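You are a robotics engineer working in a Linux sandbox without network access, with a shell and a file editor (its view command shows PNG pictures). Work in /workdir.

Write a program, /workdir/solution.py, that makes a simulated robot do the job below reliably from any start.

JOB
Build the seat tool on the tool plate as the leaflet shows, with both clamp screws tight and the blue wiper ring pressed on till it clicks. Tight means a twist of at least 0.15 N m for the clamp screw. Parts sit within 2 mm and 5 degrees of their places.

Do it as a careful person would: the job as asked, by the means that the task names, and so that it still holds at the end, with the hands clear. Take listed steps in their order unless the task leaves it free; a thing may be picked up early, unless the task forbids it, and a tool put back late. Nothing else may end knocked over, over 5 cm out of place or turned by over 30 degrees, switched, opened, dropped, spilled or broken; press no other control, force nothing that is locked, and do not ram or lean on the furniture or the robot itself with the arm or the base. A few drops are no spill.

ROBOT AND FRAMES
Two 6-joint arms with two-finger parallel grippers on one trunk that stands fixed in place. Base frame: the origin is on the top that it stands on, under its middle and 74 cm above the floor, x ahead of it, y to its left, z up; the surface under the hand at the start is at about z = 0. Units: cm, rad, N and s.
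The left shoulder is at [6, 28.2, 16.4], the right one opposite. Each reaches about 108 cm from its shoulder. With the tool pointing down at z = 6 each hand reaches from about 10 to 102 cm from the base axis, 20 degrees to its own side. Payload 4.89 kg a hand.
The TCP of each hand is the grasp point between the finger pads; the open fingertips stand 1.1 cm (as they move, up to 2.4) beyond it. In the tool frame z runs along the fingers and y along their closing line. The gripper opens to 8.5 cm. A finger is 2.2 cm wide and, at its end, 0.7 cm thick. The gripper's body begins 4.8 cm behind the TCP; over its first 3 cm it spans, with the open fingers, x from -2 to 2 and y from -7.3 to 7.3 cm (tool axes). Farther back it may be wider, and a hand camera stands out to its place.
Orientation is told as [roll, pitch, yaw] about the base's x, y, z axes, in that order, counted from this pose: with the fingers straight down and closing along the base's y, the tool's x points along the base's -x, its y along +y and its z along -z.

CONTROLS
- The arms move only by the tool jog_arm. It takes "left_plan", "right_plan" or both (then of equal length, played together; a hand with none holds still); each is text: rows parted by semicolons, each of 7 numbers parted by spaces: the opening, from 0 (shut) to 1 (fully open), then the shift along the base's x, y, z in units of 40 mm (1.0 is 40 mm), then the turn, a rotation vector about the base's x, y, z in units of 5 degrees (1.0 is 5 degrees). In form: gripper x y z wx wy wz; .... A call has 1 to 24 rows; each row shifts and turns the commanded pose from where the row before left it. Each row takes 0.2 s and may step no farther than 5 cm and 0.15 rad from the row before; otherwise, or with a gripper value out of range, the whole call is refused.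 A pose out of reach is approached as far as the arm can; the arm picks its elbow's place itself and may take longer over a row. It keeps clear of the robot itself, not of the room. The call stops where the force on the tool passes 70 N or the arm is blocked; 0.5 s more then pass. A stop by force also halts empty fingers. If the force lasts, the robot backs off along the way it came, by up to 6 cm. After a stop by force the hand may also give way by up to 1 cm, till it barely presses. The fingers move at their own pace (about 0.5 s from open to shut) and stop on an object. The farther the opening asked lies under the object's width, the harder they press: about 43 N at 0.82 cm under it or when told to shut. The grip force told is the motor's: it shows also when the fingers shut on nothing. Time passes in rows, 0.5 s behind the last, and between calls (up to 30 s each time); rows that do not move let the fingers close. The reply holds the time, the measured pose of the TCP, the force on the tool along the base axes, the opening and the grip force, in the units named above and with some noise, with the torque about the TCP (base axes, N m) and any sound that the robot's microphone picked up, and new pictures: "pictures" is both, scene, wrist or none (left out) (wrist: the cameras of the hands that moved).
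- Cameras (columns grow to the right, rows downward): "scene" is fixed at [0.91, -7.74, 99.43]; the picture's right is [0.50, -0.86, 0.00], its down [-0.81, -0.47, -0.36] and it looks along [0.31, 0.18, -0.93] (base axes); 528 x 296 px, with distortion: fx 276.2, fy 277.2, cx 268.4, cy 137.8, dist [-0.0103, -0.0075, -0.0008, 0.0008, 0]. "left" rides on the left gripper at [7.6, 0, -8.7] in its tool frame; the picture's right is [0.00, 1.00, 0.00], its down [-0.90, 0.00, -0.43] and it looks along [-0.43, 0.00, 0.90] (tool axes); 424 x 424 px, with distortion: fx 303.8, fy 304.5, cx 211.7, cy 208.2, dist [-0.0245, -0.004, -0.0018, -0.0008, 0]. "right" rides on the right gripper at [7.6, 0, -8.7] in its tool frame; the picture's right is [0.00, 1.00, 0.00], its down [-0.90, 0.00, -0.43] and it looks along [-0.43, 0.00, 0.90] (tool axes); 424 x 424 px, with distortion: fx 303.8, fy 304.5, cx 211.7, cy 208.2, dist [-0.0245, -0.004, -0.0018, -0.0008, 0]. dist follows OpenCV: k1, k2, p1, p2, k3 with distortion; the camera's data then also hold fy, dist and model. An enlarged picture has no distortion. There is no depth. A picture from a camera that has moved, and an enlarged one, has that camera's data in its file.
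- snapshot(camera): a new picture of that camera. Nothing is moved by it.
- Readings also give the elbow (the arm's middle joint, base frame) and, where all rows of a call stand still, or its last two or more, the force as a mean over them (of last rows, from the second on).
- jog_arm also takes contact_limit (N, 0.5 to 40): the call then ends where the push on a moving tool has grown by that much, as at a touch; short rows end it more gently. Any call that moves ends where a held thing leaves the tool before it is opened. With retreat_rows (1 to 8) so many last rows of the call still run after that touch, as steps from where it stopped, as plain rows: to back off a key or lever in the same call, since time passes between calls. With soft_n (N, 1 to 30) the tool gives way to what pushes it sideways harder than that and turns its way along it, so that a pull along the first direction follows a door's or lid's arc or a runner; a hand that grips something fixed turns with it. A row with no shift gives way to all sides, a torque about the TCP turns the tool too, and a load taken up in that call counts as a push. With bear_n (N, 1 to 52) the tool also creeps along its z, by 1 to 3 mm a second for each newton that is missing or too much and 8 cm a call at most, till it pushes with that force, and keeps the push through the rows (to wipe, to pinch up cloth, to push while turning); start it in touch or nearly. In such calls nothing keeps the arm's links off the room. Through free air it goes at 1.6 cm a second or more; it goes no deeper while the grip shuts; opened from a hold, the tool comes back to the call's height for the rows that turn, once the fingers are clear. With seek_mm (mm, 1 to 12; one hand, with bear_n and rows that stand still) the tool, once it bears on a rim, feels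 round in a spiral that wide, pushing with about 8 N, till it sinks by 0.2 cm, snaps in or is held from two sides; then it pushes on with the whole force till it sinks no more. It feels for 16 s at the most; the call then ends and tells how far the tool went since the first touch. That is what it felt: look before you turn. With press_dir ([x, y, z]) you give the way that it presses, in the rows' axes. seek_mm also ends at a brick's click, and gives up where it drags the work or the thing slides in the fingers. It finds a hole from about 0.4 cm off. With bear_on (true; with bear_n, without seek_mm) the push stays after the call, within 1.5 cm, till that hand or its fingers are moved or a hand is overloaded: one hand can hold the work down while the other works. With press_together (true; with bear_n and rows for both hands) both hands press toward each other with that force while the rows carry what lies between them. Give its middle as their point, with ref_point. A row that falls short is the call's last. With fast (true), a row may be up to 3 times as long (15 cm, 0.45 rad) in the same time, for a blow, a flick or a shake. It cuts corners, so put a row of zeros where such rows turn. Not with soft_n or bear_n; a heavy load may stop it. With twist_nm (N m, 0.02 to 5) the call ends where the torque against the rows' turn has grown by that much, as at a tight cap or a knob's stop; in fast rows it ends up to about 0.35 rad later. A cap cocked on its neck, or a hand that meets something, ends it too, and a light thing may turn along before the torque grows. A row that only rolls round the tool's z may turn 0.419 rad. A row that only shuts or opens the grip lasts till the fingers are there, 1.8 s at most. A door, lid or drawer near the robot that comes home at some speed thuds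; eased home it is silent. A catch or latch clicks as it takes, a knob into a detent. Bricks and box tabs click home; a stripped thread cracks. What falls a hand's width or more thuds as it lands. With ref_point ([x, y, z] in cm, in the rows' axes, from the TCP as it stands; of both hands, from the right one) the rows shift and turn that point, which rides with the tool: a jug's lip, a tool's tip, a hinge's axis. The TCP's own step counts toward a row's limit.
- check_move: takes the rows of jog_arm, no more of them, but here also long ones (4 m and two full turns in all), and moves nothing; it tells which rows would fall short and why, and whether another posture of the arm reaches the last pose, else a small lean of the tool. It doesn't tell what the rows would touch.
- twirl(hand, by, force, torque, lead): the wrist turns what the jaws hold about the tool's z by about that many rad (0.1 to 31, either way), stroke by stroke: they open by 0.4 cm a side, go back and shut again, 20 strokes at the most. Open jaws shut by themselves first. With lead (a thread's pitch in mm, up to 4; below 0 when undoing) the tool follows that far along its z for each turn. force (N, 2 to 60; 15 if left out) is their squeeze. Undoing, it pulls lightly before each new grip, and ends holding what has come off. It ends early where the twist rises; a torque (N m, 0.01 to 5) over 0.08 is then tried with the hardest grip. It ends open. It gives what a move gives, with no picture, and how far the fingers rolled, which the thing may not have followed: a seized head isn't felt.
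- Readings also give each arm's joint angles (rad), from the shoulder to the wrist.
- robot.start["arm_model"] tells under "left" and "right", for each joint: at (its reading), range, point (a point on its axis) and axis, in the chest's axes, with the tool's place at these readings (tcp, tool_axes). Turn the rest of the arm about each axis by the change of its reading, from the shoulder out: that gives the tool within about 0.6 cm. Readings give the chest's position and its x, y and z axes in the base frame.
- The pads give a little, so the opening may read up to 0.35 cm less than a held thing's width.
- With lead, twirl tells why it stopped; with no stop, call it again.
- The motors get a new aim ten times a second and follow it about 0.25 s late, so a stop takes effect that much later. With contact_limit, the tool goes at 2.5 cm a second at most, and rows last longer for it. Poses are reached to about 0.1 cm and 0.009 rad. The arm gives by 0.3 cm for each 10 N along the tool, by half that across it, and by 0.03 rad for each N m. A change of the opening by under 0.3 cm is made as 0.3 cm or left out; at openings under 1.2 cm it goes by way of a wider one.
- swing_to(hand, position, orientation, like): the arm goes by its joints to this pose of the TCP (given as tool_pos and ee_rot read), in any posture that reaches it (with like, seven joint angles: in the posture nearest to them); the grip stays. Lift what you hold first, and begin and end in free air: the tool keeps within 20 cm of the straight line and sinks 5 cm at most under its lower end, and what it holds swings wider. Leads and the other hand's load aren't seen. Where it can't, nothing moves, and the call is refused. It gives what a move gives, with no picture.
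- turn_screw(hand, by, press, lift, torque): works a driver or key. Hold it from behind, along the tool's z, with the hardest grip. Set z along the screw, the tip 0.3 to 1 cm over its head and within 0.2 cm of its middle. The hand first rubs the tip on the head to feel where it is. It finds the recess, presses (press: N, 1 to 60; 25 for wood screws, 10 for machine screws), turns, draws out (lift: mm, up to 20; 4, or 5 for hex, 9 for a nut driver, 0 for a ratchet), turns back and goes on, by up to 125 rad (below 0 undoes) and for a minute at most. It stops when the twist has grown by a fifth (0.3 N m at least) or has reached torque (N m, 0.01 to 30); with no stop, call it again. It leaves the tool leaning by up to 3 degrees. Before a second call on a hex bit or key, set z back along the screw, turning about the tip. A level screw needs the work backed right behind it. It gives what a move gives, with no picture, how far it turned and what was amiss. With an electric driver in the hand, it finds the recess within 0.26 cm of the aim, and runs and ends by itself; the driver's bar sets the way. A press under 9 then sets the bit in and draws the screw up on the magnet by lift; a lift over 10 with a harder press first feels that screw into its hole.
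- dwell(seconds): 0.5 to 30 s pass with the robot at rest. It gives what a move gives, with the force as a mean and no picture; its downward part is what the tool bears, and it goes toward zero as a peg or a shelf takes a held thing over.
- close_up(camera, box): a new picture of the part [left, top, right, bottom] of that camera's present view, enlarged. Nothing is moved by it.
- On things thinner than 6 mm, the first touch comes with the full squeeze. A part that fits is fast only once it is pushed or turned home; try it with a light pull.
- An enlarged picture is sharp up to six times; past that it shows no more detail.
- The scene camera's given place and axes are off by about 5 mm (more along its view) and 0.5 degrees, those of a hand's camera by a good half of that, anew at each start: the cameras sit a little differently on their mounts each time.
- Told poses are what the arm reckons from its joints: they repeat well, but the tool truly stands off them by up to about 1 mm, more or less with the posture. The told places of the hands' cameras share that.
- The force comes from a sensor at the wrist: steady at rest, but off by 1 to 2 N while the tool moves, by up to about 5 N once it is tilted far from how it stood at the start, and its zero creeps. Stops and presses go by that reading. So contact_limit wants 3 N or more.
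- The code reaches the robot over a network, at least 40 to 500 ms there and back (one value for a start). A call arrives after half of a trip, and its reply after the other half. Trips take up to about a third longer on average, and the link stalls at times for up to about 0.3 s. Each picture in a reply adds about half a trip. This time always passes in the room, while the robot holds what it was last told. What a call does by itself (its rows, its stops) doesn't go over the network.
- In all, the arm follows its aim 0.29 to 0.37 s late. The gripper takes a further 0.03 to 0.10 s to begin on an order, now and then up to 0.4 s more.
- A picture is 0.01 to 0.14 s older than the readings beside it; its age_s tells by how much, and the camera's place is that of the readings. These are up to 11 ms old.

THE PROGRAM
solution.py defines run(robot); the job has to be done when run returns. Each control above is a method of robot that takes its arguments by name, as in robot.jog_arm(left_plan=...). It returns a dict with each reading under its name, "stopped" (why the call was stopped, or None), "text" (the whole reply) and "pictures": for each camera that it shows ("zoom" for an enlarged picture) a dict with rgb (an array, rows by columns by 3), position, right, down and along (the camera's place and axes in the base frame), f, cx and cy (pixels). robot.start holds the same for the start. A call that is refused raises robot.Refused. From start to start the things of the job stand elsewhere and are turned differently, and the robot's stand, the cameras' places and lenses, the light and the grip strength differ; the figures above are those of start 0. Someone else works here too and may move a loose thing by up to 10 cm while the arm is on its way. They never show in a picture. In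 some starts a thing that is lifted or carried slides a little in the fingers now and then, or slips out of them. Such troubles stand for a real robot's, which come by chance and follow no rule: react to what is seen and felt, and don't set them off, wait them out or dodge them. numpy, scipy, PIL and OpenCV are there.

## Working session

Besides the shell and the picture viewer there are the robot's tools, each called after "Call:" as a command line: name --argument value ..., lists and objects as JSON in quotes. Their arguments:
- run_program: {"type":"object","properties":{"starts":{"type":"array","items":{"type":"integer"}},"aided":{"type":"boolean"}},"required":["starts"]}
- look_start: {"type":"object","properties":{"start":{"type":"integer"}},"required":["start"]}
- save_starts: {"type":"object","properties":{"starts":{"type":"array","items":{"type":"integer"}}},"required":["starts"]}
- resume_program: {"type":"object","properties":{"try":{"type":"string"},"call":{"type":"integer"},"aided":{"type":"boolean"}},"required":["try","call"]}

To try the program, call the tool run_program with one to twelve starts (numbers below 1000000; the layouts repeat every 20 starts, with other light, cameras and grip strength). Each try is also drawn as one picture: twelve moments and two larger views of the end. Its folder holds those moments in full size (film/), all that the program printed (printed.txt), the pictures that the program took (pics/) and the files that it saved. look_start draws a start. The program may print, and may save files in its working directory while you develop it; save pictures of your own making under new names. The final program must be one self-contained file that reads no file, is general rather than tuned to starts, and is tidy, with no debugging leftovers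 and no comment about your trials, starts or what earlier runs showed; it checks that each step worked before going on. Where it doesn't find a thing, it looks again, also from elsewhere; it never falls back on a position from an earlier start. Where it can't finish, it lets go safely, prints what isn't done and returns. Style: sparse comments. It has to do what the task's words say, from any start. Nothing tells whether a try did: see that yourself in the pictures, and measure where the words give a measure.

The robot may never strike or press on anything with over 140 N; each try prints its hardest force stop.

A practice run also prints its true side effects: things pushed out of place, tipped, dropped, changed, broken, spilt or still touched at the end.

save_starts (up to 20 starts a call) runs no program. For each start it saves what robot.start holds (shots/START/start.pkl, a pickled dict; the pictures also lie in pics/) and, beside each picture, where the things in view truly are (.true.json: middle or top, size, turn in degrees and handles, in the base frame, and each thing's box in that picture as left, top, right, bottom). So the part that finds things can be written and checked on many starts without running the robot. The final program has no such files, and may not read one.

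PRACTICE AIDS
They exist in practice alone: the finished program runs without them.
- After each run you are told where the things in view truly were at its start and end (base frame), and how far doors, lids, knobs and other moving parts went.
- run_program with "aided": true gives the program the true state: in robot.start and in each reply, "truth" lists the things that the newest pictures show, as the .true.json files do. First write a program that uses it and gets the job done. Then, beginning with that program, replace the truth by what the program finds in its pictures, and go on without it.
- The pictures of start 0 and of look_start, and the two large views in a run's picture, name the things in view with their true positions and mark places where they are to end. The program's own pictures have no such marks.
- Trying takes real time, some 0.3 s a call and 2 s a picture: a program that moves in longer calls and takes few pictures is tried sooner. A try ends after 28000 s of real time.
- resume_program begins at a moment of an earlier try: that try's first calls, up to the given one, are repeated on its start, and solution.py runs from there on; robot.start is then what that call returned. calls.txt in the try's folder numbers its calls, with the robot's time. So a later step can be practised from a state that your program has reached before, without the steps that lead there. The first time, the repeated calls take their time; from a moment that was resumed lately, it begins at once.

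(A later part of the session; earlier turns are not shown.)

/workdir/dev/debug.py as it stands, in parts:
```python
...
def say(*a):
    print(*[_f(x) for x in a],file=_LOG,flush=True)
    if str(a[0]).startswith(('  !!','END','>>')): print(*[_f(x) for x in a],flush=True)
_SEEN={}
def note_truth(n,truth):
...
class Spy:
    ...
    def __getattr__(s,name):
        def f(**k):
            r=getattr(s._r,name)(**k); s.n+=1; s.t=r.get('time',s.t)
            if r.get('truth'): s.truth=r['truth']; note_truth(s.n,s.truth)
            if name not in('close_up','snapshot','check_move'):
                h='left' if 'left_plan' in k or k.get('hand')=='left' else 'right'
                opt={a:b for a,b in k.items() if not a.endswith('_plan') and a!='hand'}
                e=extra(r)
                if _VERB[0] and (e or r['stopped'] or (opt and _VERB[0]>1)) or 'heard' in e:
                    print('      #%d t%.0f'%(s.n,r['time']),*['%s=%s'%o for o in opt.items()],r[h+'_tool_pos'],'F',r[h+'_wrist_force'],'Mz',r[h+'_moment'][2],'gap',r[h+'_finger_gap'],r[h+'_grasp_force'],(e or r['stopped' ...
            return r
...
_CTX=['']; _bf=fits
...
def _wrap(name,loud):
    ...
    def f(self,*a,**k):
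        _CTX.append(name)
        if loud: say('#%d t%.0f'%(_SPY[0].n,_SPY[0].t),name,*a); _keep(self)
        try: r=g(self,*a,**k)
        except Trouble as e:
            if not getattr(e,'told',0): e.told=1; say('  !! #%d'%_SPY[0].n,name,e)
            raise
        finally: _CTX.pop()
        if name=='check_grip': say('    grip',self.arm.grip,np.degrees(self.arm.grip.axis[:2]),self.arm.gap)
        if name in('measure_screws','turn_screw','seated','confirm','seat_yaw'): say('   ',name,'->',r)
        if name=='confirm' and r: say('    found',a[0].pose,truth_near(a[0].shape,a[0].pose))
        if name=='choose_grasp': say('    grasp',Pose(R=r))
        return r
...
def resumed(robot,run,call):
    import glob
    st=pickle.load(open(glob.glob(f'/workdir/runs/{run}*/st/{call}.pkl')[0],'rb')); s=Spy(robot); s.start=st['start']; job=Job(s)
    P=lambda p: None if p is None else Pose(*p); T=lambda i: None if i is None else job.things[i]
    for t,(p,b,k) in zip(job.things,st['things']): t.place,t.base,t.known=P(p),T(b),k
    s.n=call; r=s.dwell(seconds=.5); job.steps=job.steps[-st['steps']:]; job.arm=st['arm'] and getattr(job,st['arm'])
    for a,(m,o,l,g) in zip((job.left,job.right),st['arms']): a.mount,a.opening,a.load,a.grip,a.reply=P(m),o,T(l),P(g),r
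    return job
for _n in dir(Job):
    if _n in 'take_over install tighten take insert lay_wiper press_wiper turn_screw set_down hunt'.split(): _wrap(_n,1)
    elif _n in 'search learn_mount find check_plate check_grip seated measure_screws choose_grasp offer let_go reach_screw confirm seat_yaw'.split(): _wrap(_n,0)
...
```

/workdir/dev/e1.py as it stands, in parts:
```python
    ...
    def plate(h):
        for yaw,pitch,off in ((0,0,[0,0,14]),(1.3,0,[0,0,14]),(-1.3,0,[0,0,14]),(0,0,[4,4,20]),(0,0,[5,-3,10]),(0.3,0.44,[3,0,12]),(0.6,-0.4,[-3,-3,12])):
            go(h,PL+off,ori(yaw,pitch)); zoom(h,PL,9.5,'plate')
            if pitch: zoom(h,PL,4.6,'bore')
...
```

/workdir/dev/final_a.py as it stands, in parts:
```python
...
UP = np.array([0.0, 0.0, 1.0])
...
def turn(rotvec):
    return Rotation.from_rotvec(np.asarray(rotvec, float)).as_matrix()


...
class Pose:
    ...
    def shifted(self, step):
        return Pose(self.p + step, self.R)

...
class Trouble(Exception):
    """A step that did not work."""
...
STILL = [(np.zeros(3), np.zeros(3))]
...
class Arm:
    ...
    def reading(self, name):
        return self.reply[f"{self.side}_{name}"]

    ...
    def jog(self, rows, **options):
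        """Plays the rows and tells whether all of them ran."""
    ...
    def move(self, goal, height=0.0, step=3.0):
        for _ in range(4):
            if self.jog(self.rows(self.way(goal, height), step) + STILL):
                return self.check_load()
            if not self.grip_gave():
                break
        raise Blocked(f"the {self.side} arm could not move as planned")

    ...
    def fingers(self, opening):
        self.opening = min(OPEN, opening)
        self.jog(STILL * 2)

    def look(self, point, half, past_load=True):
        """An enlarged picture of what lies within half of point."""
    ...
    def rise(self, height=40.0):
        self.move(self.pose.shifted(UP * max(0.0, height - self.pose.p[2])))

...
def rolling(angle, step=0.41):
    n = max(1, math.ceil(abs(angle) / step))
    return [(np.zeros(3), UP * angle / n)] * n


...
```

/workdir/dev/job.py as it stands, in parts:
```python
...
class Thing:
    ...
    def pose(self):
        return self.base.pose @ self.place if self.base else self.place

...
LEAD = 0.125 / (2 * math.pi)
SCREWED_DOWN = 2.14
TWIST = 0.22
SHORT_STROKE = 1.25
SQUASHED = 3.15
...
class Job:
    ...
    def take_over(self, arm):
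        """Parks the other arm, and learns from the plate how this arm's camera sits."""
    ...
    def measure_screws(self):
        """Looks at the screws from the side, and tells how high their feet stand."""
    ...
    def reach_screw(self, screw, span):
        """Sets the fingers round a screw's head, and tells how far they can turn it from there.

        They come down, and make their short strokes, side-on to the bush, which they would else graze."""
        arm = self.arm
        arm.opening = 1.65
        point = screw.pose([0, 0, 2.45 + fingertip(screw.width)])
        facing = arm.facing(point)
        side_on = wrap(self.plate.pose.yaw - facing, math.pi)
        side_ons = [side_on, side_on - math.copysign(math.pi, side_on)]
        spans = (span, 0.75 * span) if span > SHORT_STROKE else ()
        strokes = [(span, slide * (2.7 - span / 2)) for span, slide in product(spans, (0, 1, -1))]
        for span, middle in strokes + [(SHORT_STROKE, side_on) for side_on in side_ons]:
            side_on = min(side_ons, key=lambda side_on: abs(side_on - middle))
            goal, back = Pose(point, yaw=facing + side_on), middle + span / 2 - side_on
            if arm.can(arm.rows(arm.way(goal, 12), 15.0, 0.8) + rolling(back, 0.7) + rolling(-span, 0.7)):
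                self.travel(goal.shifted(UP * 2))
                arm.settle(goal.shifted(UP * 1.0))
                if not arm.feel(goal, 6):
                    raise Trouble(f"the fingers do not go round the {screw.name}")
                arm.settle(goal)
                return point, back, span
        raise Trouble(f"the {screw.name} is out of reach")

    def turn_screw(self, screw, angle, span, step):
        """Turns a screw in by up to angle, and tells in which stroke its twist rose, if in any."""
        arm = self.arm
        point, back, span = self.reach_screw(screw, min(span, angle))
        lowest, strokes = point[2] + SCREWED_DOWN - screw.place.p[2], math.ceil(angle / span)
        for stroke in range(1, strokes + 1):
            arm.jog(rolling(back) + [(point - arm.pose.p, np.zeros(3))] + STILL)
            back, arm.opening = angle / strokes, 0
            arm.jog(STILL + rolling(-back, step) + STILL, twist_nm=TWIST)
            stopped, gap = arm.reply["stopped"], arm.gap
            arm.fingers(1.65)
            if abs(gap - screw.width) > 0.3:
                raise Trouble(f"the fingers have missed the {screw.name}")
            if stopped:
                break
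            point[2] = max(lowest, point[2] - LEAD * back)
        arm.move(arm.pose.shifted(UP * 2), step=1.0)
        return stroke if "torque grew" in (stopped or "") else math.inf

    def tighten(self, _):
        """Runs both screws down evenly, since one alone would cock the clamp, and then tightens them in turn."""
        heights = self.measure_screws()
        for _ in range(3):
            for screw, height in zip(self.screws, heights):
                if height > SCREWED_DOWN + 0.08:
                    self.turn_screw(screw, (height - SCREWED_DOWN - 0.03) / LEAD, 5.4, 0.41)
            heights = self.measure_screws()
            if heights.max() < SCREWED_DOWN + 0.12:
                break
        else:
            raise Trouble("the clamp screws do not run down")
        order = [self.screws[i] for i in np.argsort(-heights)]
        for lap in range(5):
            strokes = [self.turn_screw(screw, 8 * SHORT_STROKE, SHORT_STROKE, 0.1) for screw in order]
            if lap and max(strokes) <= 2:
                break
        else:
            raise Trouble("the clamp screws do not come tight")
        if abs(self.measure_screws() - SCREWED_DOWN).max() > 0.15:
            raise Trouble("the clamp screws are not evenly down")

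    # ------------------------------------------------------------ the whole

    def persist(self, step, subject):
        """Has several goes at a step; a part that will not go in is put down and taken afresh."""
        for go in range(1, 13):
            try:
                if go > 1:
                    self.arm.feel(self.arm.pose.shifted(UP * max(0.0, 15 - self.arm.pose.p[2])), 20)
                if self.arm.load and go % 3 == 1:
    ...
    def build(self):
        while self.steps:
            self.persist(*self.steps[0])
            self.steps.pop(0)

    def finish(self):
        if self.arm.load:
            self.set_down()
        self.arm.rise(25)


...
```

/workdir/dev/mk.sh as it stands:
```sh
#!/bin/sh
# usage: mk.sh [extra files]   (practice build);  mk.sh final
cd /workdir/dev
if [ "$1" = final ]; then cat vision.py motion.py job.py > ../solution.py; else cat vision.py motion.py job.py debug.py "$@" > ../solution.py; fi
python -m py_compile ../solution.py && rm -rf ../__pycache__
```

```bash
cd /workdir
cp dev/job.py dev/job_v4.py
python - <<'EOF'
s=open('/workdir/dev/job.py').read()
a=s.index("    def turn_screw(self"); b=s.index("    # ------------------------------------------------------------ the whole")
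new='''    def turn_screw(self, screw, angle, span, step):
        """Turns a screw in by angle, or till its twist rises."""
        arm = self.arm
        point, back, span = self.reach_screw(screw, min(span, angle))
        lowest, strokes = point[2] + SCREWED_DOWN - screw.place.p[2], math.ceil(angle / span)
        for _ in range(strokes):
            arm.jog(rolling(back) + [(point - arm.pose.p, np.zeros(3))] + STILL)
            back, arm.opening = angle / strokes, 0
            free = arm.jog(STILL + rolling(-back, step) + STILL, twist_nm=SNUG)
            self.leave_head(screw)
            if not free:
                break
            point[2] = max(lowest, point[2] - LEAD * back)
        arm.move(arm.pose.shifted(UP * 2), step=1.0)

    def leave_head(self, screw):
        gap = self.arm.gap
        self.arm.fingers(ROUND_HEAD)
        if abs(gap - screw.width) > 0.3:
            raise Trouble(f"the fingers have missed the {screw.name}")

    def wring(self, screw):
        """Turns a screw on till it bears a tight twist, and tells whether it did so without turning.

        The twist reads true only at rest. A screw that stays makes the fingers ride up from its flats."""
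        arm, steps = self.arm, 20
        point, back, span = self.reach_screw(screw, SHORT_STROKE)
        for stroke in range(10):
            arm.jog(rolling(back) + [(point - arm.pose.p, np.zeros(3))] + STILL)
            slack = arm.reading("moment")[2]
            arm.fingers(0)
            gaps, twists, ridden = [arm.gap], [0.0], False
            while len(gaps) <= steps and not ridden:
                arm.jog(rolling(-span / steps) + STILL)
                gaps.append(arm.gap)
                twists.append(arm.reading("moment")[2] - slack)
                ridden = gaps[-1] > min(gaps) + 0.1 and sorted(twists[np.argmin(gaps):] + [0.0])[-2] > TIGHT
            back = (len(gaps) - 1) * span / steps
            self.leave_head(screw)
            if ridden:
                arm.move(arm.pose.shifted(UP * 2), step=1.0)
                return stroke == 0 and sum(gap < min(gaps) + 0.06 for gap in gaps) * span / steps < 0.4
        raise Trouble(f"the {screw.name} does not come tight")

    def tighten(self, _):
        """Runs both screws down evenly, since one alone would cock the clamp, and then tightens them in turn."""
        heights = self.measure_screws()
        for _ in range(3):
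            for screw, height in zip(self.screws, heights):
                if height > SCREWED_DOWN + 0.08:
                    self.turn_screw(screw, (height - SCREWED_DOWN - 0.03) / LEAD, 5.4, 0.41)
            heights = self.measure_screws()
            if heights.max() < SCREWED_DOWN + 0.12:
                break
        else:
            raise Trouble("the clamp screws do not run down")
        order = [self.screws[i] for i in np.argsort(-heights)]
        for screw in order:
            self.turn_screw(screw, 8 * SHORT_STROKE, SHORT_STROKE, 0.1)
        for lap in range(6):
            stayed = [self.wring(screw) for screw in order]
            if lap and all(stayed):
                break
        else:
            raise Trouble("the clamp screws do not stay tight")
        if abs(self.measure_screws() - SCREWED_DOWN).max() > 0.15:
            raise Trouble("the clamp screws are not evenly down")

'''
s=s[:a]+new+s[b:]
s=s.replace("TWIST = 0.22\n","SNUG, TIGHT = 0.22, 0.17\nROUND_HEAD = 1.65\n").replace("arm.opening = 1.65","arm.opening = ROUND_HEAD")
open('/workdir/dev/job.py','w').write(s)
d=open('/workdir/dev/debug.py').read()
d=d.replace("turn_screw set_down hunt'","turn_screw wring set_down hunt'").replace("('measure_screws','turn_screw',","('measure_screws','wring',")
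d=d.replace("            if name not in('close_up','snapshot','check_move'):\n","""            if _CTX[-1]=='wring' and name=='jog_arm':
                _W.append('%.2f/%.2f'%(r['right_moment'][2],r['right_finger_gap'])+('/%g'%min((np.linalg.norm(np.array(t['centre'])[:2]-r['right_tool_pos'][:2]),t['yaw']) for t in s.truth if 'screw' in t['name'])[1] if s.truth else ''))
                if r['right_finger_gap']>1.5 and len(_W)>2: say('      W',r['right_grasp_force'],' '.join(_W)); _W.clear()
            if name not in('close_up','snapshot','check_move'):\n""").replace("_SEEN={}","_SEEN={}; _W=[]")
open('/workdir/dev/debug.py','w').write(d)
EOF
cat > dev/f3.py <<'EOF'
# aided: build, then load each screw in small steps and log twist / gap / true angle
_ms=Job.measure_screws
def _ms2(self):
    r=_ms(self)
    if _SPY[0].truth: self.arm.look(self.plate.pose([0,0,4]),7)
    return r
Job.measure_screws=_ms2
def torque_test(job,spy,undo=True):
    arm=job.arm; job.measure_screws()
    for sign in (-1,1)[:1+undo]:
      for screw in job.screws:
        point,back,span=job.reach_screw(screw,SHORT_STROKE)
        def yaw():
            return min((np.linalg.norm(np.array(t['centre'])[:2]-point[:2]),t['yaw']) for t in spy.truth if 'screw' in t['name'])[1]
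        arm.jog(rolling(back if sign<0 else back-span)+STILL)
        z=arm.reading('moment')[2]; y0=yaw(); arm.fingers(0); out=[]; gaps=[arm.gap]; f=arm.reading('grasp_force'); ms=[]
        for k in range(25):
            arm.jog(rolling(sign*.05)+STILL); m=-sign*(arm.reading('moment')[2]-z); gaps.append(arm.gap); ms.append((m,abs(yaw()-y0))); out.append('%.2f/%.2f/%g'%(m,arm.gap,yaw()-y0))
            if gaps[-1]>min(gaps)+.1 and max(ms)[0]>.15 or abs(yaw()-y0)>4: break
        arm.fingers(1.65)
        say('TEST',screw.name,sign,' '.join(out))
        print(screw.name[:6],'tighten' if sign<0 else 'undo','grip',f,'borne within 1 deg: %.2f'%max([m for m,a in ms if a<=1]+[0]),'turned',yaw()-y0)
        arm.rise(10)
      if sign<0 and not undo: break
def run(robot):
    spy=Spy(robot); job=Job(spy); job.build(); job.finish(); job.take_over(job.right); torque_test(job,spy)
EOF
cat > dev/f4.py <<'EOF'
def run(robot):
    job=resumed(robot,'035_start18',226); spy=_SPY[0]; job.tighten(None); torque_test(job,spy)
EOF
dev/mk.sh f3.py f4.py
```

```text
(no output)
```

Call:
resume_program --try "035_start18" --call 226 --aided true

```text
start 18: the program ran to its end; ended at 700 s after 286 calls; force stops 0; side effects: none; picture: runs/038_start18/film.png
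truly, at the start (base frame, cm): tool plate middle [29.3, 6.8, 1.4], turned 32.0 degrees; bronze guide bush middle [28.6, 25.8, 3.0], turned -90.0 degrees; oval clamp middle [21.6, 33.8, 1.8], turned -90.0 degrees; seat mandrel middle [28.5, -9.1, 4.4], turned -91.0 degrees; brass setting ring middle [21.6, -17.0, 1.6], turned -91.0 degrees; blue wiper ring middle [21.7, -9.0, 1.0], turned -91.0 degrees; seat tool leaflet middle [54.0, 1.7, 13.3], turned -82.0 degrees; yellow hex key middle [29.0, 35.4, 6.2], turned -90.0 degrees; mandrel tray middle [25.0, -13.0, 1.0], turned -91.0 degrees
truly, at the end (base frame, cm): tool plate middle [29.3, 6.8, 1.4], turned 32.0 degrees; bronze guide bush middle [29.3, 6.8, 3.3], turned -50.0 degrees; oval clamp middle [29.3, 6.8, 3.8], turned -150.0 degrees; seat mandrel middle [28.5, -9.1, 4.4], turned -91.0 degrees; brass setting ring middle [21.6, -17.0, 1.6], turned -91.0 degrees; clamp screw middle [32.6, 8.8, 3.6], turned -74.0 degrees; clamp screw middle [26.0, 4.7, 3.6], turned 136.0 degrees; blue wiper ring middle [21.7, -9.0, 1.0], turned -91.0 degrees; mandrel tray middle [25.0, -13.0, 1.0], turned -91.0 degrees; seat tool leaflet middle [54.0, 1.7, 13.3], turned -82.0 degrees; bush tray middle [25.0, 31.0, 2.4], turned -90.0 degrees; yellow hex key middle [29.0, 35.4, 6.2], turned -90.0 degrees
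first  tighten grip 31.0 borne within 1 deg: 0.25 turned 0.0
second tighten grip 30.9 borne within 1 deg: 0.27 turned 0.0
first  undo grip 31.1 borne within 1 deg: 0.04 turned 7.0
second undo grip 30.6 borne within 1 deg: 0.26 turned 2.0
```

```bash
cd /workdir; grep -v "ov[0-9]" runs/038_start18/log.txt | cut -c1-420
```

```text
        T#227 tool plate [29.3  6.8  1.4] turn 32.00 tilt 0
        T#227 bronze guide bush [29.4  6.8  3.3] turn -48.00 tilt 0
        T#227 oval clamp [29.3  6.8  3.8] turn -148.00 tilt 0
        T#227 seat mandrel [28.5 -9.1  4.4] turn -91.00 tilt 0
        T#227 brass setting ring [ 21.6 -17.    1.6] turn -91.00 tilt 0
        T#227 clamp screw [26.   4.7  3.7] turn 27.00 tilt 0
        T#227 blue wiper ring [21.7 -9.   1. ] turn -91.00 tilt 0
        T#227 mandrel tray [ 25. -13.   1.] turn -91.00 tilt 0
        T#227 bush tray [25.  31.   2.4] turn -90.00 tilt 0
        T#227 seat tool leaflet [54.   1.7 13.3] turn -82.00 tilt 0
        T#227 yellow hex key [29.  35.4  6.2] turn -90.00 tilt 0
#227 t343 tighten None
        T#230 clamp screw [32.6  8.8  3.7] turn -121.00 tilt 0
    measure_screws -> [2.19 2.26]
#233 t344 turn_screw second clamp screw 4.61 5.40 0.41
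    measure_screws -> [2.2  2.07]
#254 t375 turn_screw first clamp screw 10.00 1.25 0.10
      #282 t431 twist_nm=0.22 [32.63, 8.79, 7.08] F [0.0, 0.2, 0.4] Mz -0.01 gap 1.16 30.6 stopped in row 7 (right hand): the torque grew by the amount asked 
#284 t433 turn_screw second clamp screw 10.00 1.25 0.10
      #292 t444 twist_nm=0.22 [26.07, 4.75, 6.99] F [-1.1, -1.0, 4.9] Mz 0.03 gap 1.16 30.7 stopped in row 8 (right hand): the torque grew by the amount asked 
#294 t447 wring first clamp screw
      W 0.00 0.01/1.68/-45 0.05/1.32/-45 0.02/1.28/-45 -0.01/1.28/-44 -0.02/1.24/-43 -0.01/1.16/-40 0.09/1.12/-40 0.16/1.16/-42 0.02/1.16/-45 0.09/1.16/-48 0.03/1.16/-52 0.04/1.16/-55 0.03/1.16/-59 0.15/1.16/-62 0.09/1.16/-65 0.12/1.16/-68 0.12/1.20/-72 0.14/1.20/-75 0.19/1.20/-78 0.23/1.20/-79 0.18/1.24/-79 -0.01/1.64/-79
    wring -> False
#322 t480 wring second clamp screw
      W 0.10 -0.01/1.64/-79 0.00/1.64/134 -0.01/1.32/134 0.04/1.28/134 -0.02/1.28/134 -0.04/1.24/134 -0.04/1.24/134 -0.10/1.20/134 -0.01/1.16/134 0.15/1.16/134 0.27/1.20/134 0.25/1.20/134 0.23/1.24/134 0.18/1.28/134 0.00/1.64/134
    wring -> True
#344 t507 wring first clamp screw
      W 0.00 0.00/1.64/134 0.01/1.64/-79 0.07/1.16/-79 0.20/1.20/-80 0.25/1.24/-81 0.22/1.24/-81 0.20/1.28/-81 0.00/1.64/-81
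    wring -> True
#363 t530 wring second clamp screw
      W 0.00 -0.01/1.64/-81 0.00/1.64/134 -0.01/1.32/134 0.05/1.28/134 0.00/1.28/134 -0.01/1.24/134 -0.05/1.24/134 -0.08/1.20/134 -0.01/1.16/134 0.15/1.16/134 0.28/1.20/134 0.24/1.20/134 0.21/1.24/134 0.20/1.28/134 -0.01/1.64/134
    wring -> True
    measure_screws -> [2.1  2.15]
    measure_screws -> [2.12 2.18]
TEST first clamp screw -1 0.25/1.20/0 0.24/1.20/0 0.20/1.24/0 0.20/1.24/0 0.20/1.28/0
TEST second clamp screw -1 0.01/1.28/0 0.01/1.28/0 -0.03/1.28/0 -0.04/1.24/0 -0.04/1.24/0 -0.09/1.20/0 -0.08/1.16/0 0.02/1.16/0 0.16/1.16/0 0.27/1.20/0 0.23/1.20/0 0.23/1.24/0 0.19/1.24/0 0.18/1.28/0
TEST first clamp screw 1 -0.05/1.24/0 -0.09/1.20/0 -0.12/1.20/0 -0.02/1.16/0 0.04/1.16/1 0.10/1.16/2 0.15/1.16/4 0.12/1.16/6
TEST second clamp screw 1 0.17/1.28/0 0.16/1.28/0 0.16/1.28/0 0.14/1.32/1 0.13/1.32/1 0.09/1.32/1 0.08/1.32/1 0.08/1.32/1 0.05/1.32/1 0.04/1.28/1 -0.02/1.28/1 0.01/1.28/1 -0.03/1.24/1 -0.06/1.24/1 -0.07/1.20/1 -0.02/1.16/1 0.08/1.16/1 0.20/1.16/1 0.26/1.20/1 0.23/1.20/1 0.22/1.24/2 0.21/1.24/2 0.19/1.28/2
```

```bash
cd /workdir; ls runs/038_start18/st; head -3 runs/038_start18/calls.txt; tail -2 runs/038_start18/calls.txt; cat > dev/f4.py <<'EOF'
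def probe(job,screw,sign,most,step=.04):
    spy=_SPY[0]; arm=job.arm
    point,back,span=job.reach_screw(screw,SHORT_STROKE)
    def yaw():
        return min((np.linalg.norm(np.array(t['centre'])[:2]-point[:2]),t['yaw']) for t in spy.truth if 'screw' in t['name'])[1]
    back=back if sign<0 else back-span; y0=yaw()
    for stroke in range(3):
        arm.jog(rolling(back)+[(point - arm.pose.p, np.zeros(3))]+STILL)
        z=arm.reading('moment')[2]; arm.fingers(0); out=[]; gaps=[arm.gap]; ms=[]; done=False
        for k in range(30):
            arm.jog(rolling(sign*step)+STILL); m=-sign*(arm.reading('moment')[2]-z); gaps.append(arm.gap); ms.append(m)
            if arm.gap<1.26: out.append('%.2f/%.2f/%g'%(m,arm.gap,yaw()))
            done=gaps[-1]>min(gaps)+.1 and max(ms)>.15 or abs(yaw()-y0)>most
            if done: break
        arm.fingers(1.65); back=-sign*step*(k+1)
        print(screw.name[:6],'tighten' if sign<0 else 'undo',' '.join(out))
        if done: break
    arm.rise(10)
def run(robot):
    job=resumed(robot,'038_start18',363); spy=_SPY[0]; job.measure_screws(); a,b=job.screws
    probe(job,a,1,45); probe(job,b,1,45); probe(job,a,-1,200); probe(job,b,-1,200); probe(job,a,-1,200); probe(job,b,-1,200); probe(job,a,1,10); probe(job,b,1,10)
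EOF
dev/mk.sh f3.py f4.py
```

```text
227.pkl
233.pkl
254.pkl
284.pkl
294.pkl
322.pkl
344.pkl
363.pkl
1 1.8 s jog_arm
2 3.6 s jog_arm
3 4.7 s jog_arm
511 698.4 s jog_arm
512 699.5 s jog_arm
```

Call:
resume_program --try "038_start18" --call 363 --aided true

```text
start 18: the program ran to its end; ended at 853 s after 272 calls; force stops 0; side effects: none; picture: runs/039_start18/film.png
truly, at the start (base frame, cm): tool plate middle [29.3, 6.8, 1.4], turned 32.0 degrees; bronze guide bush middle [28.6, 25.8, 3.0], turned -90.0 degrees; oval clamp middle [21.6, 33.8, 1.8], turned -90.0 degrees; seat mandrel middle [28.5, -9.1, 4.4], turned -91.0 degrees; brass setting ring middle [21.6, -17.0, 1.6], turned -91.0 degrees; blue wiper ring middle [21.7, -9.0, 1.0], turned -91.0 degrees; seat tool leaflet middle [54.0, 1.7, 13.3], turned -82.0 degrees; yellow hex key middle [29.0, 35.4, 6.2], turned -90.0 degrees; mandrel tray middle [25.0, -13.0, 1.0], turned -91.0 degrees
truly, at the end (base frame, cm): tool plate middle [29.3, 6.8, 1.4], turned 32.0 degrees; bronze guide bush middle [29.3, 6.8, 3.3], turned -50.0 degrees; oval clamp middle [29.3, 6.8, 3.8], turned -150.0 degrees; seat mandrel middle [28.5, -9.1, 4.4], turned -91.0 degrees; brass setting ring middle [21.6, -17.0, 1.6], turned -91.0 degrees; clamp screw middle [32.6, 8.8, 3.6], turned -70.0 degrees; clamp screw middle [26.0, 4.7, 3.6], turned 140.0 degrees; blue wiper ring middle [21.7, -9.0, 1.0], turned -91.0 degrees; mandrel tray middle [25.0, -13.0, 1.0], turned -91.0 degrees; seat tool leaflet middle [54.0, 1.7, 13.3], turned -82.0 degrees; bush tray middle [25.0, 31.0, 2.4], turned -90.0 degrees; yellow hex key middle [29.0, 35.4, 6.2], turned -90.0 degrees
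first  undo -0.05/1.24/-81 -0.06/1.24/-81 -0.08/1.20/-81 -0.08/1.20/-81 -0.00/1.16/-81 0.02/1.12/-80 0.08/1.16/-80 0.17/1.16/-79 0.09/1.16/-77 0.03/1.16/-74 0.07/1.16/-72 0.15/1.16/-70 0.06/1.16/-68 0.05/1.16/-65 0.01/1.16/-62 0.01/1.16/-60 0.01/1.16/-57 0.03/1.16/-55 0.04/1.16/-52 -0.01/1.16/-50 0.06/1.16/-47 0.07/1.16/-45 -0.01/1.16/-43 0.01/1.16/-41 -0.03/1.16/-38 -0.04/1.16/-36 0.06/1.16/-34
second undo -0.04/1.24/136 -0.07/1.24/136 -0.08/1.24/136 -0.11/1.20/136 -0.08/1.16/136 -0.00/1.16/136 0.11/1.16/136 0.14/1.16/136 0.23/1.20/136 0.19/1.20/137 0.19/1.24/137 0.17/1.24/137 0.17/1.24/137
first  tighten -0.11/1.20/-30 -0.03/1.16/-29 0.06/1.16/-29 0.07/1.16/-30 0.06/1.16/-32 0.01/1.16/-34 0.02/1.16/-37 -0.01/1.16/-39 -0.03/1.16/-41 0.09/1.16/-43 0.13/1.16/-45 0.04/1.16/-48 0.08/1.16/-50 0.02/1.16/-52 0.09/1.16/-54 0.03/1.16/-56 0.06/1.16/-59 0.13/1.16/-60 0.09/1.16/-63 0.08/1.16/-65 0.09/1.16/-67 0.10/1.16/-69 0.12/1.16/-71 0.11/1.20/-73 0.13/1.20/-75 0.19/1.20/-77 0.16/1.20/-79 0.15/1.20/-80 0.23/1.20/-81 0.23/1.24/-81
first  tighten 0.24/1.16/-81 0.24/1.20/-81 0.24/1.20/-81 0.23/1.24/-81 0.21/1.24/-81
second tighten -0.03/1.24/138 -0.03/1.24/138 -0.06/1.24/138 -0.08/1.20/138 -0.07/1.16/138 0.02/1.16/138 0.13/1.16/138 0.21/1.16/138 0.29/1.20/138 0.21/1.20/138 0.22/1.24/138 0.20/1.24/138
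first  tighten 0.24/1.16/-81 0.23/1.20/-81 0.24/1.20/-81 0.21/1.24/-81 0.20/1.24/-81
second tighten -0.03/1.24/138 -0.05/1.24/138 -0.08/1.20/138 -0.08/1.20/138 -0.08/1.16/138 0.03/1.16/138 0.15/1.16/138 0.17/1.16/138 0.23/1.20/138 0.23/1.20/138 0.22/1.24/138 0.20/1.24/138
first  undo -0.06/1.24/-81 -0.06/1.24/-81 -0.07/1.20/-81 -0.10/1.20/-81 -0.01/1.16/-81 0.07/1.12/-80 0.11/1.16/-80 0.12/1.16/-78 0.06/1.16/-76 0.16/1.16/-74 0.13/1.16/-72 0.15/1.16/-70
second undo 0.21/1.24/138 0.18/1.24/139 0.18/1.24/139
```

```bash
cd /workdir; grep -n "KEY\|^SCREW\|^CLAMP\|^BUSH\|^PLATE" -A3 dev/vision.py | head -70; grep -l "turn_screw(" dev/e*.py; sed -n '/def seated/,/def choose_grasp/p' dev/job.py
```

```text
277:SCREW_X = 3.87
278:PLATE = Slab(rounded(8.0, 5.2, 0.55),
279-             [(0, 0, 2.03, 0.1)] + [(i * SCREW_X, 0, 0.42, 0.05) for i in (-1, 1)]
280-             + [(i * 6.6, j * 3.8, 0.45, 0.05) for i in (-1, 1) for j in (-1, 1)], 2.8, 0.3, underside=False)
281:CLAMP = Slab(hull([(0, 0, 2.85), (-SCREW_X, 0, 1.17), (SCREW_X, 0, 1.17)]),
282-             [(0, 0, 2.02, 0.08)] + [(i * SCREW_X, 0, 0.44, 0.04) for i in (-1, 1)], 1.0, 0.18)
283:BUSH = Lathe([(1.41, 0), (1.9, 0), (2.0, 0.1), (2.0, 2.0), (2.4, 2.0), (2.4, 2.5), (2.0, 2.5), (2.0, 4.3),
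284-              (1.89, 4.41), (1.75, 4.41), (1.75, 4.9), (1.66, 5.0), (1.51, 5.0), (1.41, 4.9)], plain=(0, 1, 3, 9))
285:SCREW = Lathe([(0, 0), (0.33, 0), (0.4, 0.07), (0.4, 2.2), (0.65, 2.2), (0.65, 2.96), (0.61, 3.0),
286-               (0.34, 3.0), (0.32, 2.55), (0, 2.55)], plain=(1, 3, 6, 8))
287-WIPER = Lathe([(1.76, 0), (2.2, 0), (2.2, 0.85), (2.05, 1.0), (1.53, 1.0), (1.43, 0.9), (1.43, 0.6), (1.76, 0.6)],
288-              plain=(0, 6, 7))
--
296:KEY = Group([(HANDLE, Pose([0, 0, 9.6])), (SHAFT, Pose())], period=math.pi)
297-TRAY = Group([(Slab(rounded(9.5, 7.5, 0.9), [], 0.0, 0.3, underside=False), Pose([0, 0, 1.1]))])
298-RIM = Group([(Slab(rounded(9.3, 7.3, 0.7), [], 0.0, 0.15, underside=False), Pose([0, 0, z])) for z in (0.3, 1.1)])
299-
dev/e4.py
dev/e6.py
    def seated(self, part, slack=1):
        """Whether the camera sees the part at its seat."""
        arm = self.arm
        arm.opening = OPEN
        height = max(11, part.seat.p[2] + part.shape.height + 4)
        spread = slack * np.array([0.04, 0.04, 0.3, 0.02, 0.02, 0.05 * bool(part.shape.period)])
        for swing in (0, 1.0, -1.0):
            if swing:
                self.check_plate(part.seat.p, height, 1, swing - 1.5 * arm.sign)
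            else:
                self.hover(self.seat(part).p, height, 1, arm.pose.yaw)
            match, pose = self.sight(part, self.seat(part), 0.3 * slack, list(spread))
            off = np.linalg.norm(pose.p - self.seat(part).p)
            if match > part.sure - 0.1 and off < 0.18 * slack and pose.tilt < 0.06 * slack:
                part.put(self.seat(part), self.plate)
                return True
        part.place, part.base, part.known = part.pose, None, False
        return False

    # ------------------------------------------------------------ finding

    def find(self, part):
        """Measures where a part stands: on its holder, or else wherever it has got to."""
        if part.near(part.tray.pose @ part.home):
            for attempt, yaw in enumerate((1.5, 1.5, 0.6)):
                if attempt == 1 or not part.tray.known:
                    self.search(part.tray, 13)
                home = part.tray.pose @ part.home
                self.hover(home.p, 17, 3, -yaw * self.arm.sign)
                match, pose = self.sight(part, home, 1.2)
                if match > max(part.sure, 0.8 * part.best_match):
                    part.best_match = max(match, part.best_match)
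                    return part.put(pose, part.tray)
        part.place, part.base, part.known = part.pose, None, False
        for *aside, yaw in ((0, 0, 1.5), (0, 0, 0.2), (-8, 8, 2.4), (-8, -8, 1.5), (8, -8, 1.5), (8, 8, 1.5)):
            x, y = part.pose.p[:2] + aside
            if self.hunt(part, np.array([min(x, self.back()), y, 0]), -yaw * self.arm.sign):
                return
        raise Trouble(f"the {part.name} is not to be seen")

    def look_for_strays(self, point, half):
        view = self.arm.look(point, half)
        for base in self.bases:
            if base.known:
                view.ignore(self.laden(base), base.pose, 0.08)
                view.ignore(RIM if base.shape is TRAY else PLATE, base.pose, 0.25)
        return view

    def can_lie(self, part, pose):
        """Whether there is something to bear a part at pose, and no twin of it is known to stand there."""
        middle, others = pose(part.shape.middle), self.standing(part)
        points = np.concatenate([thing.corners for thing in others])
        under = points[np.linalg.norm((points - middle)[:, :2], axis=1) < part.shape.half + 1.5, 2]
        borne = -0.6 < pose(part.shape.corners)[:, 2].min() < under.max(initial=0) + 0.9
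        twin = any(thing.shape is part.shape and np.linalg.norm((thing.pose.p - middle)[:2]) < 1 for thing in others)
        return borne and not twin and middle[0] < self.back() + 6

    def resting(self, part, pose):
        """The pose of a lying part, raised out of the table, a tray's floor or the plate."""
        corners = pose(part.shape.corners)
        floor = np.zeros(len(corners))
        for base in self.bases:
            half, top = ((7.6, 4.8), PLATE.height) if base is self.plate else ((9.1, 7.1), 0.5)
            floor[base.known & (abs(base.pose.inverse()(corners)[:, :2]) < half).all(1)] = top
        return pose.shifted(UP * np.clip((floor - corners[:, 2]).max(), 0, 0.9 * (pose.tilt > CROSSWISE)))

    def guesses(self, part, view, ray):
        """The matches and poses of a part that lies, any way up, somewhere along a ray of the view."""
        shape, findings = part.shape, []
        miss = min(0.45, 0.2 * shape.half)
        turns = [(R, ((shape.middle - shape.corners) @ R[2]).max())
                 for R in shape.bearings(0.5 if part is self.clamp else 1.9, miss)]
        for floor in (0.4, 2.8, 6.5):
            poses = [Pose(view.at_height(ray, floor + raised) - R @ shape.middle, R) for R, raised in turns]
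            if self.can_lie(part, poses[0]):
                grain = 0.4 * miss * view.scale(poses[0].p)
                poses = scan(view, shape, poses, 0.5 + shape.half, keep=16, grain=grain)
                findings += fits([view], shape, poses, [1, 1, 0.5, 0.2, 0.2, 0.2], 1.5 * grain)
        return ranked(finding for finding in findings if finding[0] > 0.25)[:16]

    def hunt(self, part, centre, yaw):
        """Looks round centre for a part, and tells whether it was found."""
        self.hover(centre, 26, -3, yaw)
        half, leads = part.shape.half, []
        wide = self.look_for_strays(centre, 10 + half)
        for ray in wide.busy_spots(half * wide.scale(centre), 5):
            view = self.look_for_strays(wide.at_height(ray, 1.5), 1.6 * half + 1.5)
            findings = self.guesses(part, view, ray)
            if findings:
                leads.append((findings[0][0], view, findings))
        return any(self.confirm(part, view, findings) for _, view, findings in ranked(leads)[:3])

    def confirm(self, part, view, findings):
        """Checks what one view suggests by closer ones from two sides, which also tell its depth."""
        shape = part.shape
        for yaw in (2.8, 0.3):
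            middle = findings[0][1](shape.middle)
            self.hover(middle, max(16, middle[2] + 10), 0, -yaw * self.arm.sign)
            views = [view, self.look_for_strays(middle, 0.7 * shape.half + 3.5)]
            ray, view = unit(middle - view.camera.p), views[1]
            poses = [pose.shifted(ray * depth) for _, pose in findings for depth in np.arange(-2.4, 2.5, 0.6)]
            findings = fits(views, shape, scan(view, shape, poses, 0.6, keep=30, grain=5), LOOSE, 8.0)
            findings = ranked(fits(views, self.among(part, pose), [pose], LOOSE)[0]
                              for _, pose in findings[:10] if self.can_lie(part, pose))
            if not findings or findings[0][0] < 0.3:
                return False
        if findings[0][0] > 0.38:
            part.put(self.resting(part, findings[0][1]))
        return part.known

    # ------------------------------------------------------------ taking

    def grasp_pose(self, part, pose, R):
        """The hand, turned to R, round a part at pose; its fingertips stay above what a loose part lies on."""
        slant = np.linalg.norm(np.cross(R[:, 2], pose.axis))
        width, tips, waist, aside = part.hold
        across = R[:, 1] @ pose.R
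        deeper = 0.8 * (slant > math.sin(CROSSWISE)) + 0.5 * width * abs(across[2])
        point = pose([*(aside * across[:2]), tips + slant * (waist - tips)])
        hand = Pose(point + R[:, 2] * (fingertip(width) - deeper), R)
        if part.base is part.tray:
            return hand
        pads = hand(np.concatenate([box_corners(box) for box in finger_boxes(width)[::3]]))
        sunk = pose(part.shape.corners)[:, 2].min() + 0.1 - pads[:, 2].min()
        return hand.shifted(max(0.0, sunk) * (R[:, 0] / R[2, 0] if abs(R[2, 0]) > 0.5 else UP))

    def grasps(self, part):
        """Costs and poses of the hand round a part. One that lies is taken aslant, or else crosswise."""
        pose = part.pose
        if part is self.clamp:
            frame, rolls = pose.R, [-0.06, 0, 0.06] + [-pose.tilt, pose.tilt] * (ASKEW < pose.tilt < 0.5)
            turns = [(half + yaw, 0, roll) for half, yaw, roll in product((0, math.pi), (-0.2, 0, 0.2), rolls)]
        else:
            frame = righting(UP, pose.axis)
            turns = [(yaw, 0, 0) for yaw in np.arange(0, 2 * math.pi, 0.2) if pose.tilt < 0.6]
            if pose.tilt > (0.5 if part.flat else 0.2):
                heading = math.atan2(pose.axis[1], pose.axis[0])
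                turns += [(heading + half, (share if half else -share) * pose.tilt, 0)
                          for half, share in product((0, math.pi), (0.48, 0.85, 1.0, 1.15))]
        for yaw, pitch, roll in turns:
            hand = self.grasp_pose(part, pose, frame @ aimed(yaw, pitch, roll))
            tried = sum((old.R * hand.R).sum() > 2.9 and np.linalg.norm(old.p - hand.p) < 1 for old in part.tried)
            cost = (self.bother(hand, part, part.approach(hand)) + abs(pitch) + 3 * abs(hand.R[2, 1])
                    + 1.2 * tried + 2 * (abs(roll) > ASKEW))
            yield 3.5 + 0.2 * (cost + 2 * hand.tilt) if abs(pitch) > CROSSWISE else cost, hand

    def choose_grasp(self, part):
```

```bash
cd /workdir; for r in 009 010; do echo == $r; cut -c1-300 runs/${r}_start0/printed.txt | head -60; done
```

```text
== 009
   #1 t170 dwell {'seconds': 0.5} [20.7, 2.63, 11.98] F [-0.9, 0.0, 0.0] M [-0.02, -0.13, 0.0] gap 2.24 0.0 None
key 0.73 [28.33 30.31 0.46 yaw -89.3 tilt 0.5]
   #7 t181 jog_arm {'contact_limit': 8} [28.44, 30.29, 11.83] F [-0.8, 0.7, 1.0] M [-0.11, -0.12, -0.02] gap 3.49 0.0 None
gripped 1.60 [0.4 0.5 0.6]
   #15 t191 jog_arm {'contact_limit': 15} [28.33, 30.29, 16.88] F [-0.6, 0.0, -1.7] M [-0.02, -0.09, -0.02] gap 1.6 42.7 None
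key held 0.52 [0.35 -0.03 -11.47 yaw 179.1 tilt 2.3] axis [-2.3  -0.19] was [-0.04 -0.04 -11.47 yaw 179.6 tilt 0.3]
   #21 t262 turn_screw {'by': 60, 'press': 10, 'lift': 5, 'torque': 0.3} [22.68, 6.87, 17.0] F [-0.4, 0.3, -1.3] M [-0.05, -0.06, -0.01] gap 1.6 42.6 turned: 14.765
after [22.70 6.73 5.53 yaw 102.9 tilt 1.1] ['right_elbow', 'chest position', 'chest axes', 'turned', 'truth', 'pictures']
   #23 t312 turn_screw {'by': 60, 'press': 10, 'lift': 5, 'torque': 0.3} [22.71, 7.01, 16.79] F [-0.6, 0.9, -0.3] M [-0.15, -0.1, -0.02] gap 1.6 42.3 turned: 11.589
after [22.75 6.81 5.32 yaw 97.3 tilt 1.4] ['right_elbow', 'chest position', 'chest axes', 'turned', 'truth', 'pictures']
   #25 t372 turn_screw {'by': 60, 'press': 10, 'lift': 5, 'torque': 0.3} [22.73, 6.82, 16.4] F [-0.1, 0.9, 0.0] M [-0.08, -0.02, -0.02] gap 1.6 43.1 turned: 9.931 | stopped: the twist has grown
after [22.79 6.77 4.93 yaw 122.3 tilt 0.9] ['right_elbow', 'chest position', 'chest axes', 'turned', 'truth', 'pictures']
   #26 t374 jog_arm {'contact_limit': 15} [22.73, 6.79, 18.4] F [-0.3, 0.2, -1.3] M [-0.02, -0.05, -0.01] gap 1.6 42.7 None
key held 0.37 [-0.17 -0.08 -11.24 yaw -179.9 tilt 1.1] axis [-1.12  0.16] was [-0.04 -0.04 -11.47 yaw 179.6 tilt 0.3]
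   #35 t428 turn_screw {'by': 60, 'press': 10, 'lift': 5, 'torque': 0.3} [19.45, -0.11, 17.0] F [-0.9, 0.7, 0.0] M [-0.08, -0.12, -0.01] gap 1.6 42.4 turned: 4.939 | stopped: the twist has grown
after [19.54 -0.22 5.53 yaw 159.1 tilt 0.9] ['right_elbow', 'chest position', 'chest axes', 'turned', 'truth', 'pictures']
   #36 t430 jog_arm {'contact_limit': 15} [19.44, -0.14, 19.01] F [-0.4, 0.3, -1.1] M [-0.08, -0.05, -0.02] gap 1.6 43.3 None
key held 0.42 [0.19 -0.10 -11.77 yaw 178.6 tilt 1.9] axis [-1.89  0.38] was [-0.04 -0.04 -11.47 yaw 179.6 tilt 0.3]
== 010
   #1 t456 dwell {'seconds': 0.5} [19.28, -0.15, 19.41] F [0.1, 0.3, -1.0] M [-0.06, 0.0, -0.03] gap 1.6 42.7 None
{'name': 'tool plate', 'centre': [21.0, 3.4, 1.4], 'size': [16.0, 10.4, 2.8], 'yaw': 64.0, 'tilt': 0, 'foot_top_z': [0.0, 2.8]}
{'name': 'bronze guide bush', 'centre': [21.0, 3.4, 3.3], 'size': [4.8, 4.8, 5.0], 'yaw': -89.0, 'tilt': 0, 'foot_top_z': [0.8, 5.8]}
{'name': 'oval clamp', 'centre': [21.0, 3.4, 3.9], 'size': [10.1, 5.7, 1.0], 'yaw': -115.0, 'tilt': 3, 'foot_top_z': [3.2, 4.7]}
{'name': 'brass setting ring', 'centre': [21.3, -21.7, 1.6], 'size': [3.4, 3.4, 0.8], 'yaw': -95.0, 'tilt': 0, 'foot_top_z': [1.2, 2.0]}
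{'name': 'clamp screw', 'centre': [22.7, 6.9, 3.6], 'size': [1.3, 1.3, 3.0], 'yaw': -143.0, 'tilt': 0, 'foot_top_z': [2.1, 5.1]}
{'name': 'clamp screw', 'centre': [19.3, -0.1, 4.0], 'size': [1.3, 1.3, 3.0], 'yaw': 34.0, 'tilt': 0, 'foot_top_z': [2.5, 5.5]}
{'name': 'blue wiper ring', 'centre': [22.0, -13.8, 1.0], 'size': [4.4, 4.4, 1.0], 'yaw': -95.0, 'tilt': 0, 'foot_top_z': [0.5, 1.5]}
{'name': 'yellow hex key', 'centre': [23.2, 2.4, 18.6], 'size': [8.4, 1.6, 11.4], 'yaw': -26.0, 'tilt': 28, 'foot_top_z': [11.6, 25.6]}
{'name': 'seat tool leaflet', 'centre': [49.6, -5.7, 13.3], 'size': [42.0, 19.3, 26.5], 'yaw': -95.0, 'tilt': 0, 'foot_top_z': [0.0, 26.5]}
{'name': 'mandrel tray', 'centre': [25.0, -18.0, 1.0], 'size': [19.0, 15.0, 1.9], 'yaw': -95.0, 'tilt': 0, 'foot_top_z': [0.0, 1.9]}
{'name': 'bush tray', 'centre': [24.4, 25.8, 2.4], 'size': [19.0, 15.0, 4.7], 'yaw': -89.0, 'tilt': 0, 'foot_top_z': [0.0, 4.7]}
no
```

```bash
cd /workdir
sed -n 289,296p dev/vision.py; cat dev/e6.py | head -50
```

```text
MANDREL = Lathe([(0, 0), (1.28, 0), (1.39, 0.11), (1.39, 6.0), (1.8, 6.0), (1.8, 7.0), (1.3, 7.0), (1.3, 7.7),
                 (1.2, 7.8), (0.8, 7.8), (0.71, 7.71), (0.71, 5.8), (0, 5.8)], plain=(1, 3, 11))
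PIN = Lathe([(0, 0), (0.6, 0), (0.7, 0.1), (0.7, 3.43), (0.55, 3.6), (0.35, 3.6), (0.35, 5.5), (0.18, 6.2), (0, 6.2)],
            plain=(1, 5, 6))
RING = Lathe([(1.31, 0), (1.7, 0), (1.7, 0.75), (1.65, 0.8), (1.4, 0.8), (1.31, 0.71)], plain=(3,))
HANDLE = Bar((4.15, 0.8, 0.9), 0.42)
SHAFT = Lathe([(0, 0), (0.31, 0), (0.31, 9.6), (0, 9.6)], plain=(2,))
KEY = Group([(HANDLE, Pose([0, 0, 9.6])), (SHAFT, Pose())], period=math.pi)
def tr(robot,names=('clamp screw','oval clamp','yellow hex key')):
    r=robot.snapshot(camera='scene')
    print('      truth',[(t['name'][-5:],t['centre'],t['yaw'],t['tilt']) for t in r['truth'] if t['name'] in names],flush=True)
def heads(arm,plate,yaw,ahead=9):
    arm.travel(arm.over(plate.p,yaw,20,-ahead+7.6-7.6),20)
    v=arm.look(plate([0,0,4.5]),6)
    m,c=locate(v,Group([(CLAMP,Pose()),(BUSH,Pose([0,0,-2.5]))],period=math.pi),plate@Pose([0,0,3.3]),.3,.02,spread=[.2,.2,.02,0,0,.03])
    out=[]
    for sg in(1,-1):
        sh=Group([(SCREW,Pose())],[(CLAMP,Pose([-sg*SCREW_X,0,.9]))],0)
        near=Pose(c.p+plate.R@[sg*SCREW_X,0,-.85],yaw=plate.yaw)
        w=arm.look(near([0,0,2.5]),1.5)
        ms,p=best_fit(w,sh,[near.shifted(UP*z) for z in np.arange(-.4,.41,.1)],[.01,.01,.2,0,0,0])
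        show(w,sh,p,'head'); out.append((round(ms,2),round(p.p[2]-c.p[2]+3.3,3)))
    say('heads',m,c,out)
def run(robot):
    _VERB[0]=1
    robot,L,arm=resumed(robot,0)
    mp,mR,pp,py=pickle.load(open('/workdir/runs/008_start0/state.pkl','rb')); arm.mount=Pose(mp,mR); plate=Pose(pp,yaw=py)
    held=Pose([-.04,-.04,-11.47],yaw=math.pi)
    tr(robot)
    heads(arm,plate,plate.yaw+math.pi/2,6); heads(arm,plate,plate.yaw-math.pi/2,6); heads(arm,plate,plate.yaw,8)
    for sg,z,by in((1,5.8,3),(1,5.7,20),(-1,5.8,3),(-1,5.7,20)):
        top=plate([sg*SCREW_X,0,z])
        g=Pose(top+UP*.5,yaw=arm.facing(top)+held.yaw)@held.inverse()
        arm.travel(g.shifted(UP*1),20); arm.settle(g,held.p); t=arm.reply['time']
        arm.reply=r=robot.turn_screw(hand='right',by=by,press=10,lift=5,torque=0.3)
        say('after',r['time']-t,arm.pose@held,arm.pose); tr(robot)
        arm.feel(arm.pose.shifted(UP*1.5),15)
        heads(arm,plate,plate.yaw+math.pi/2,6)
```

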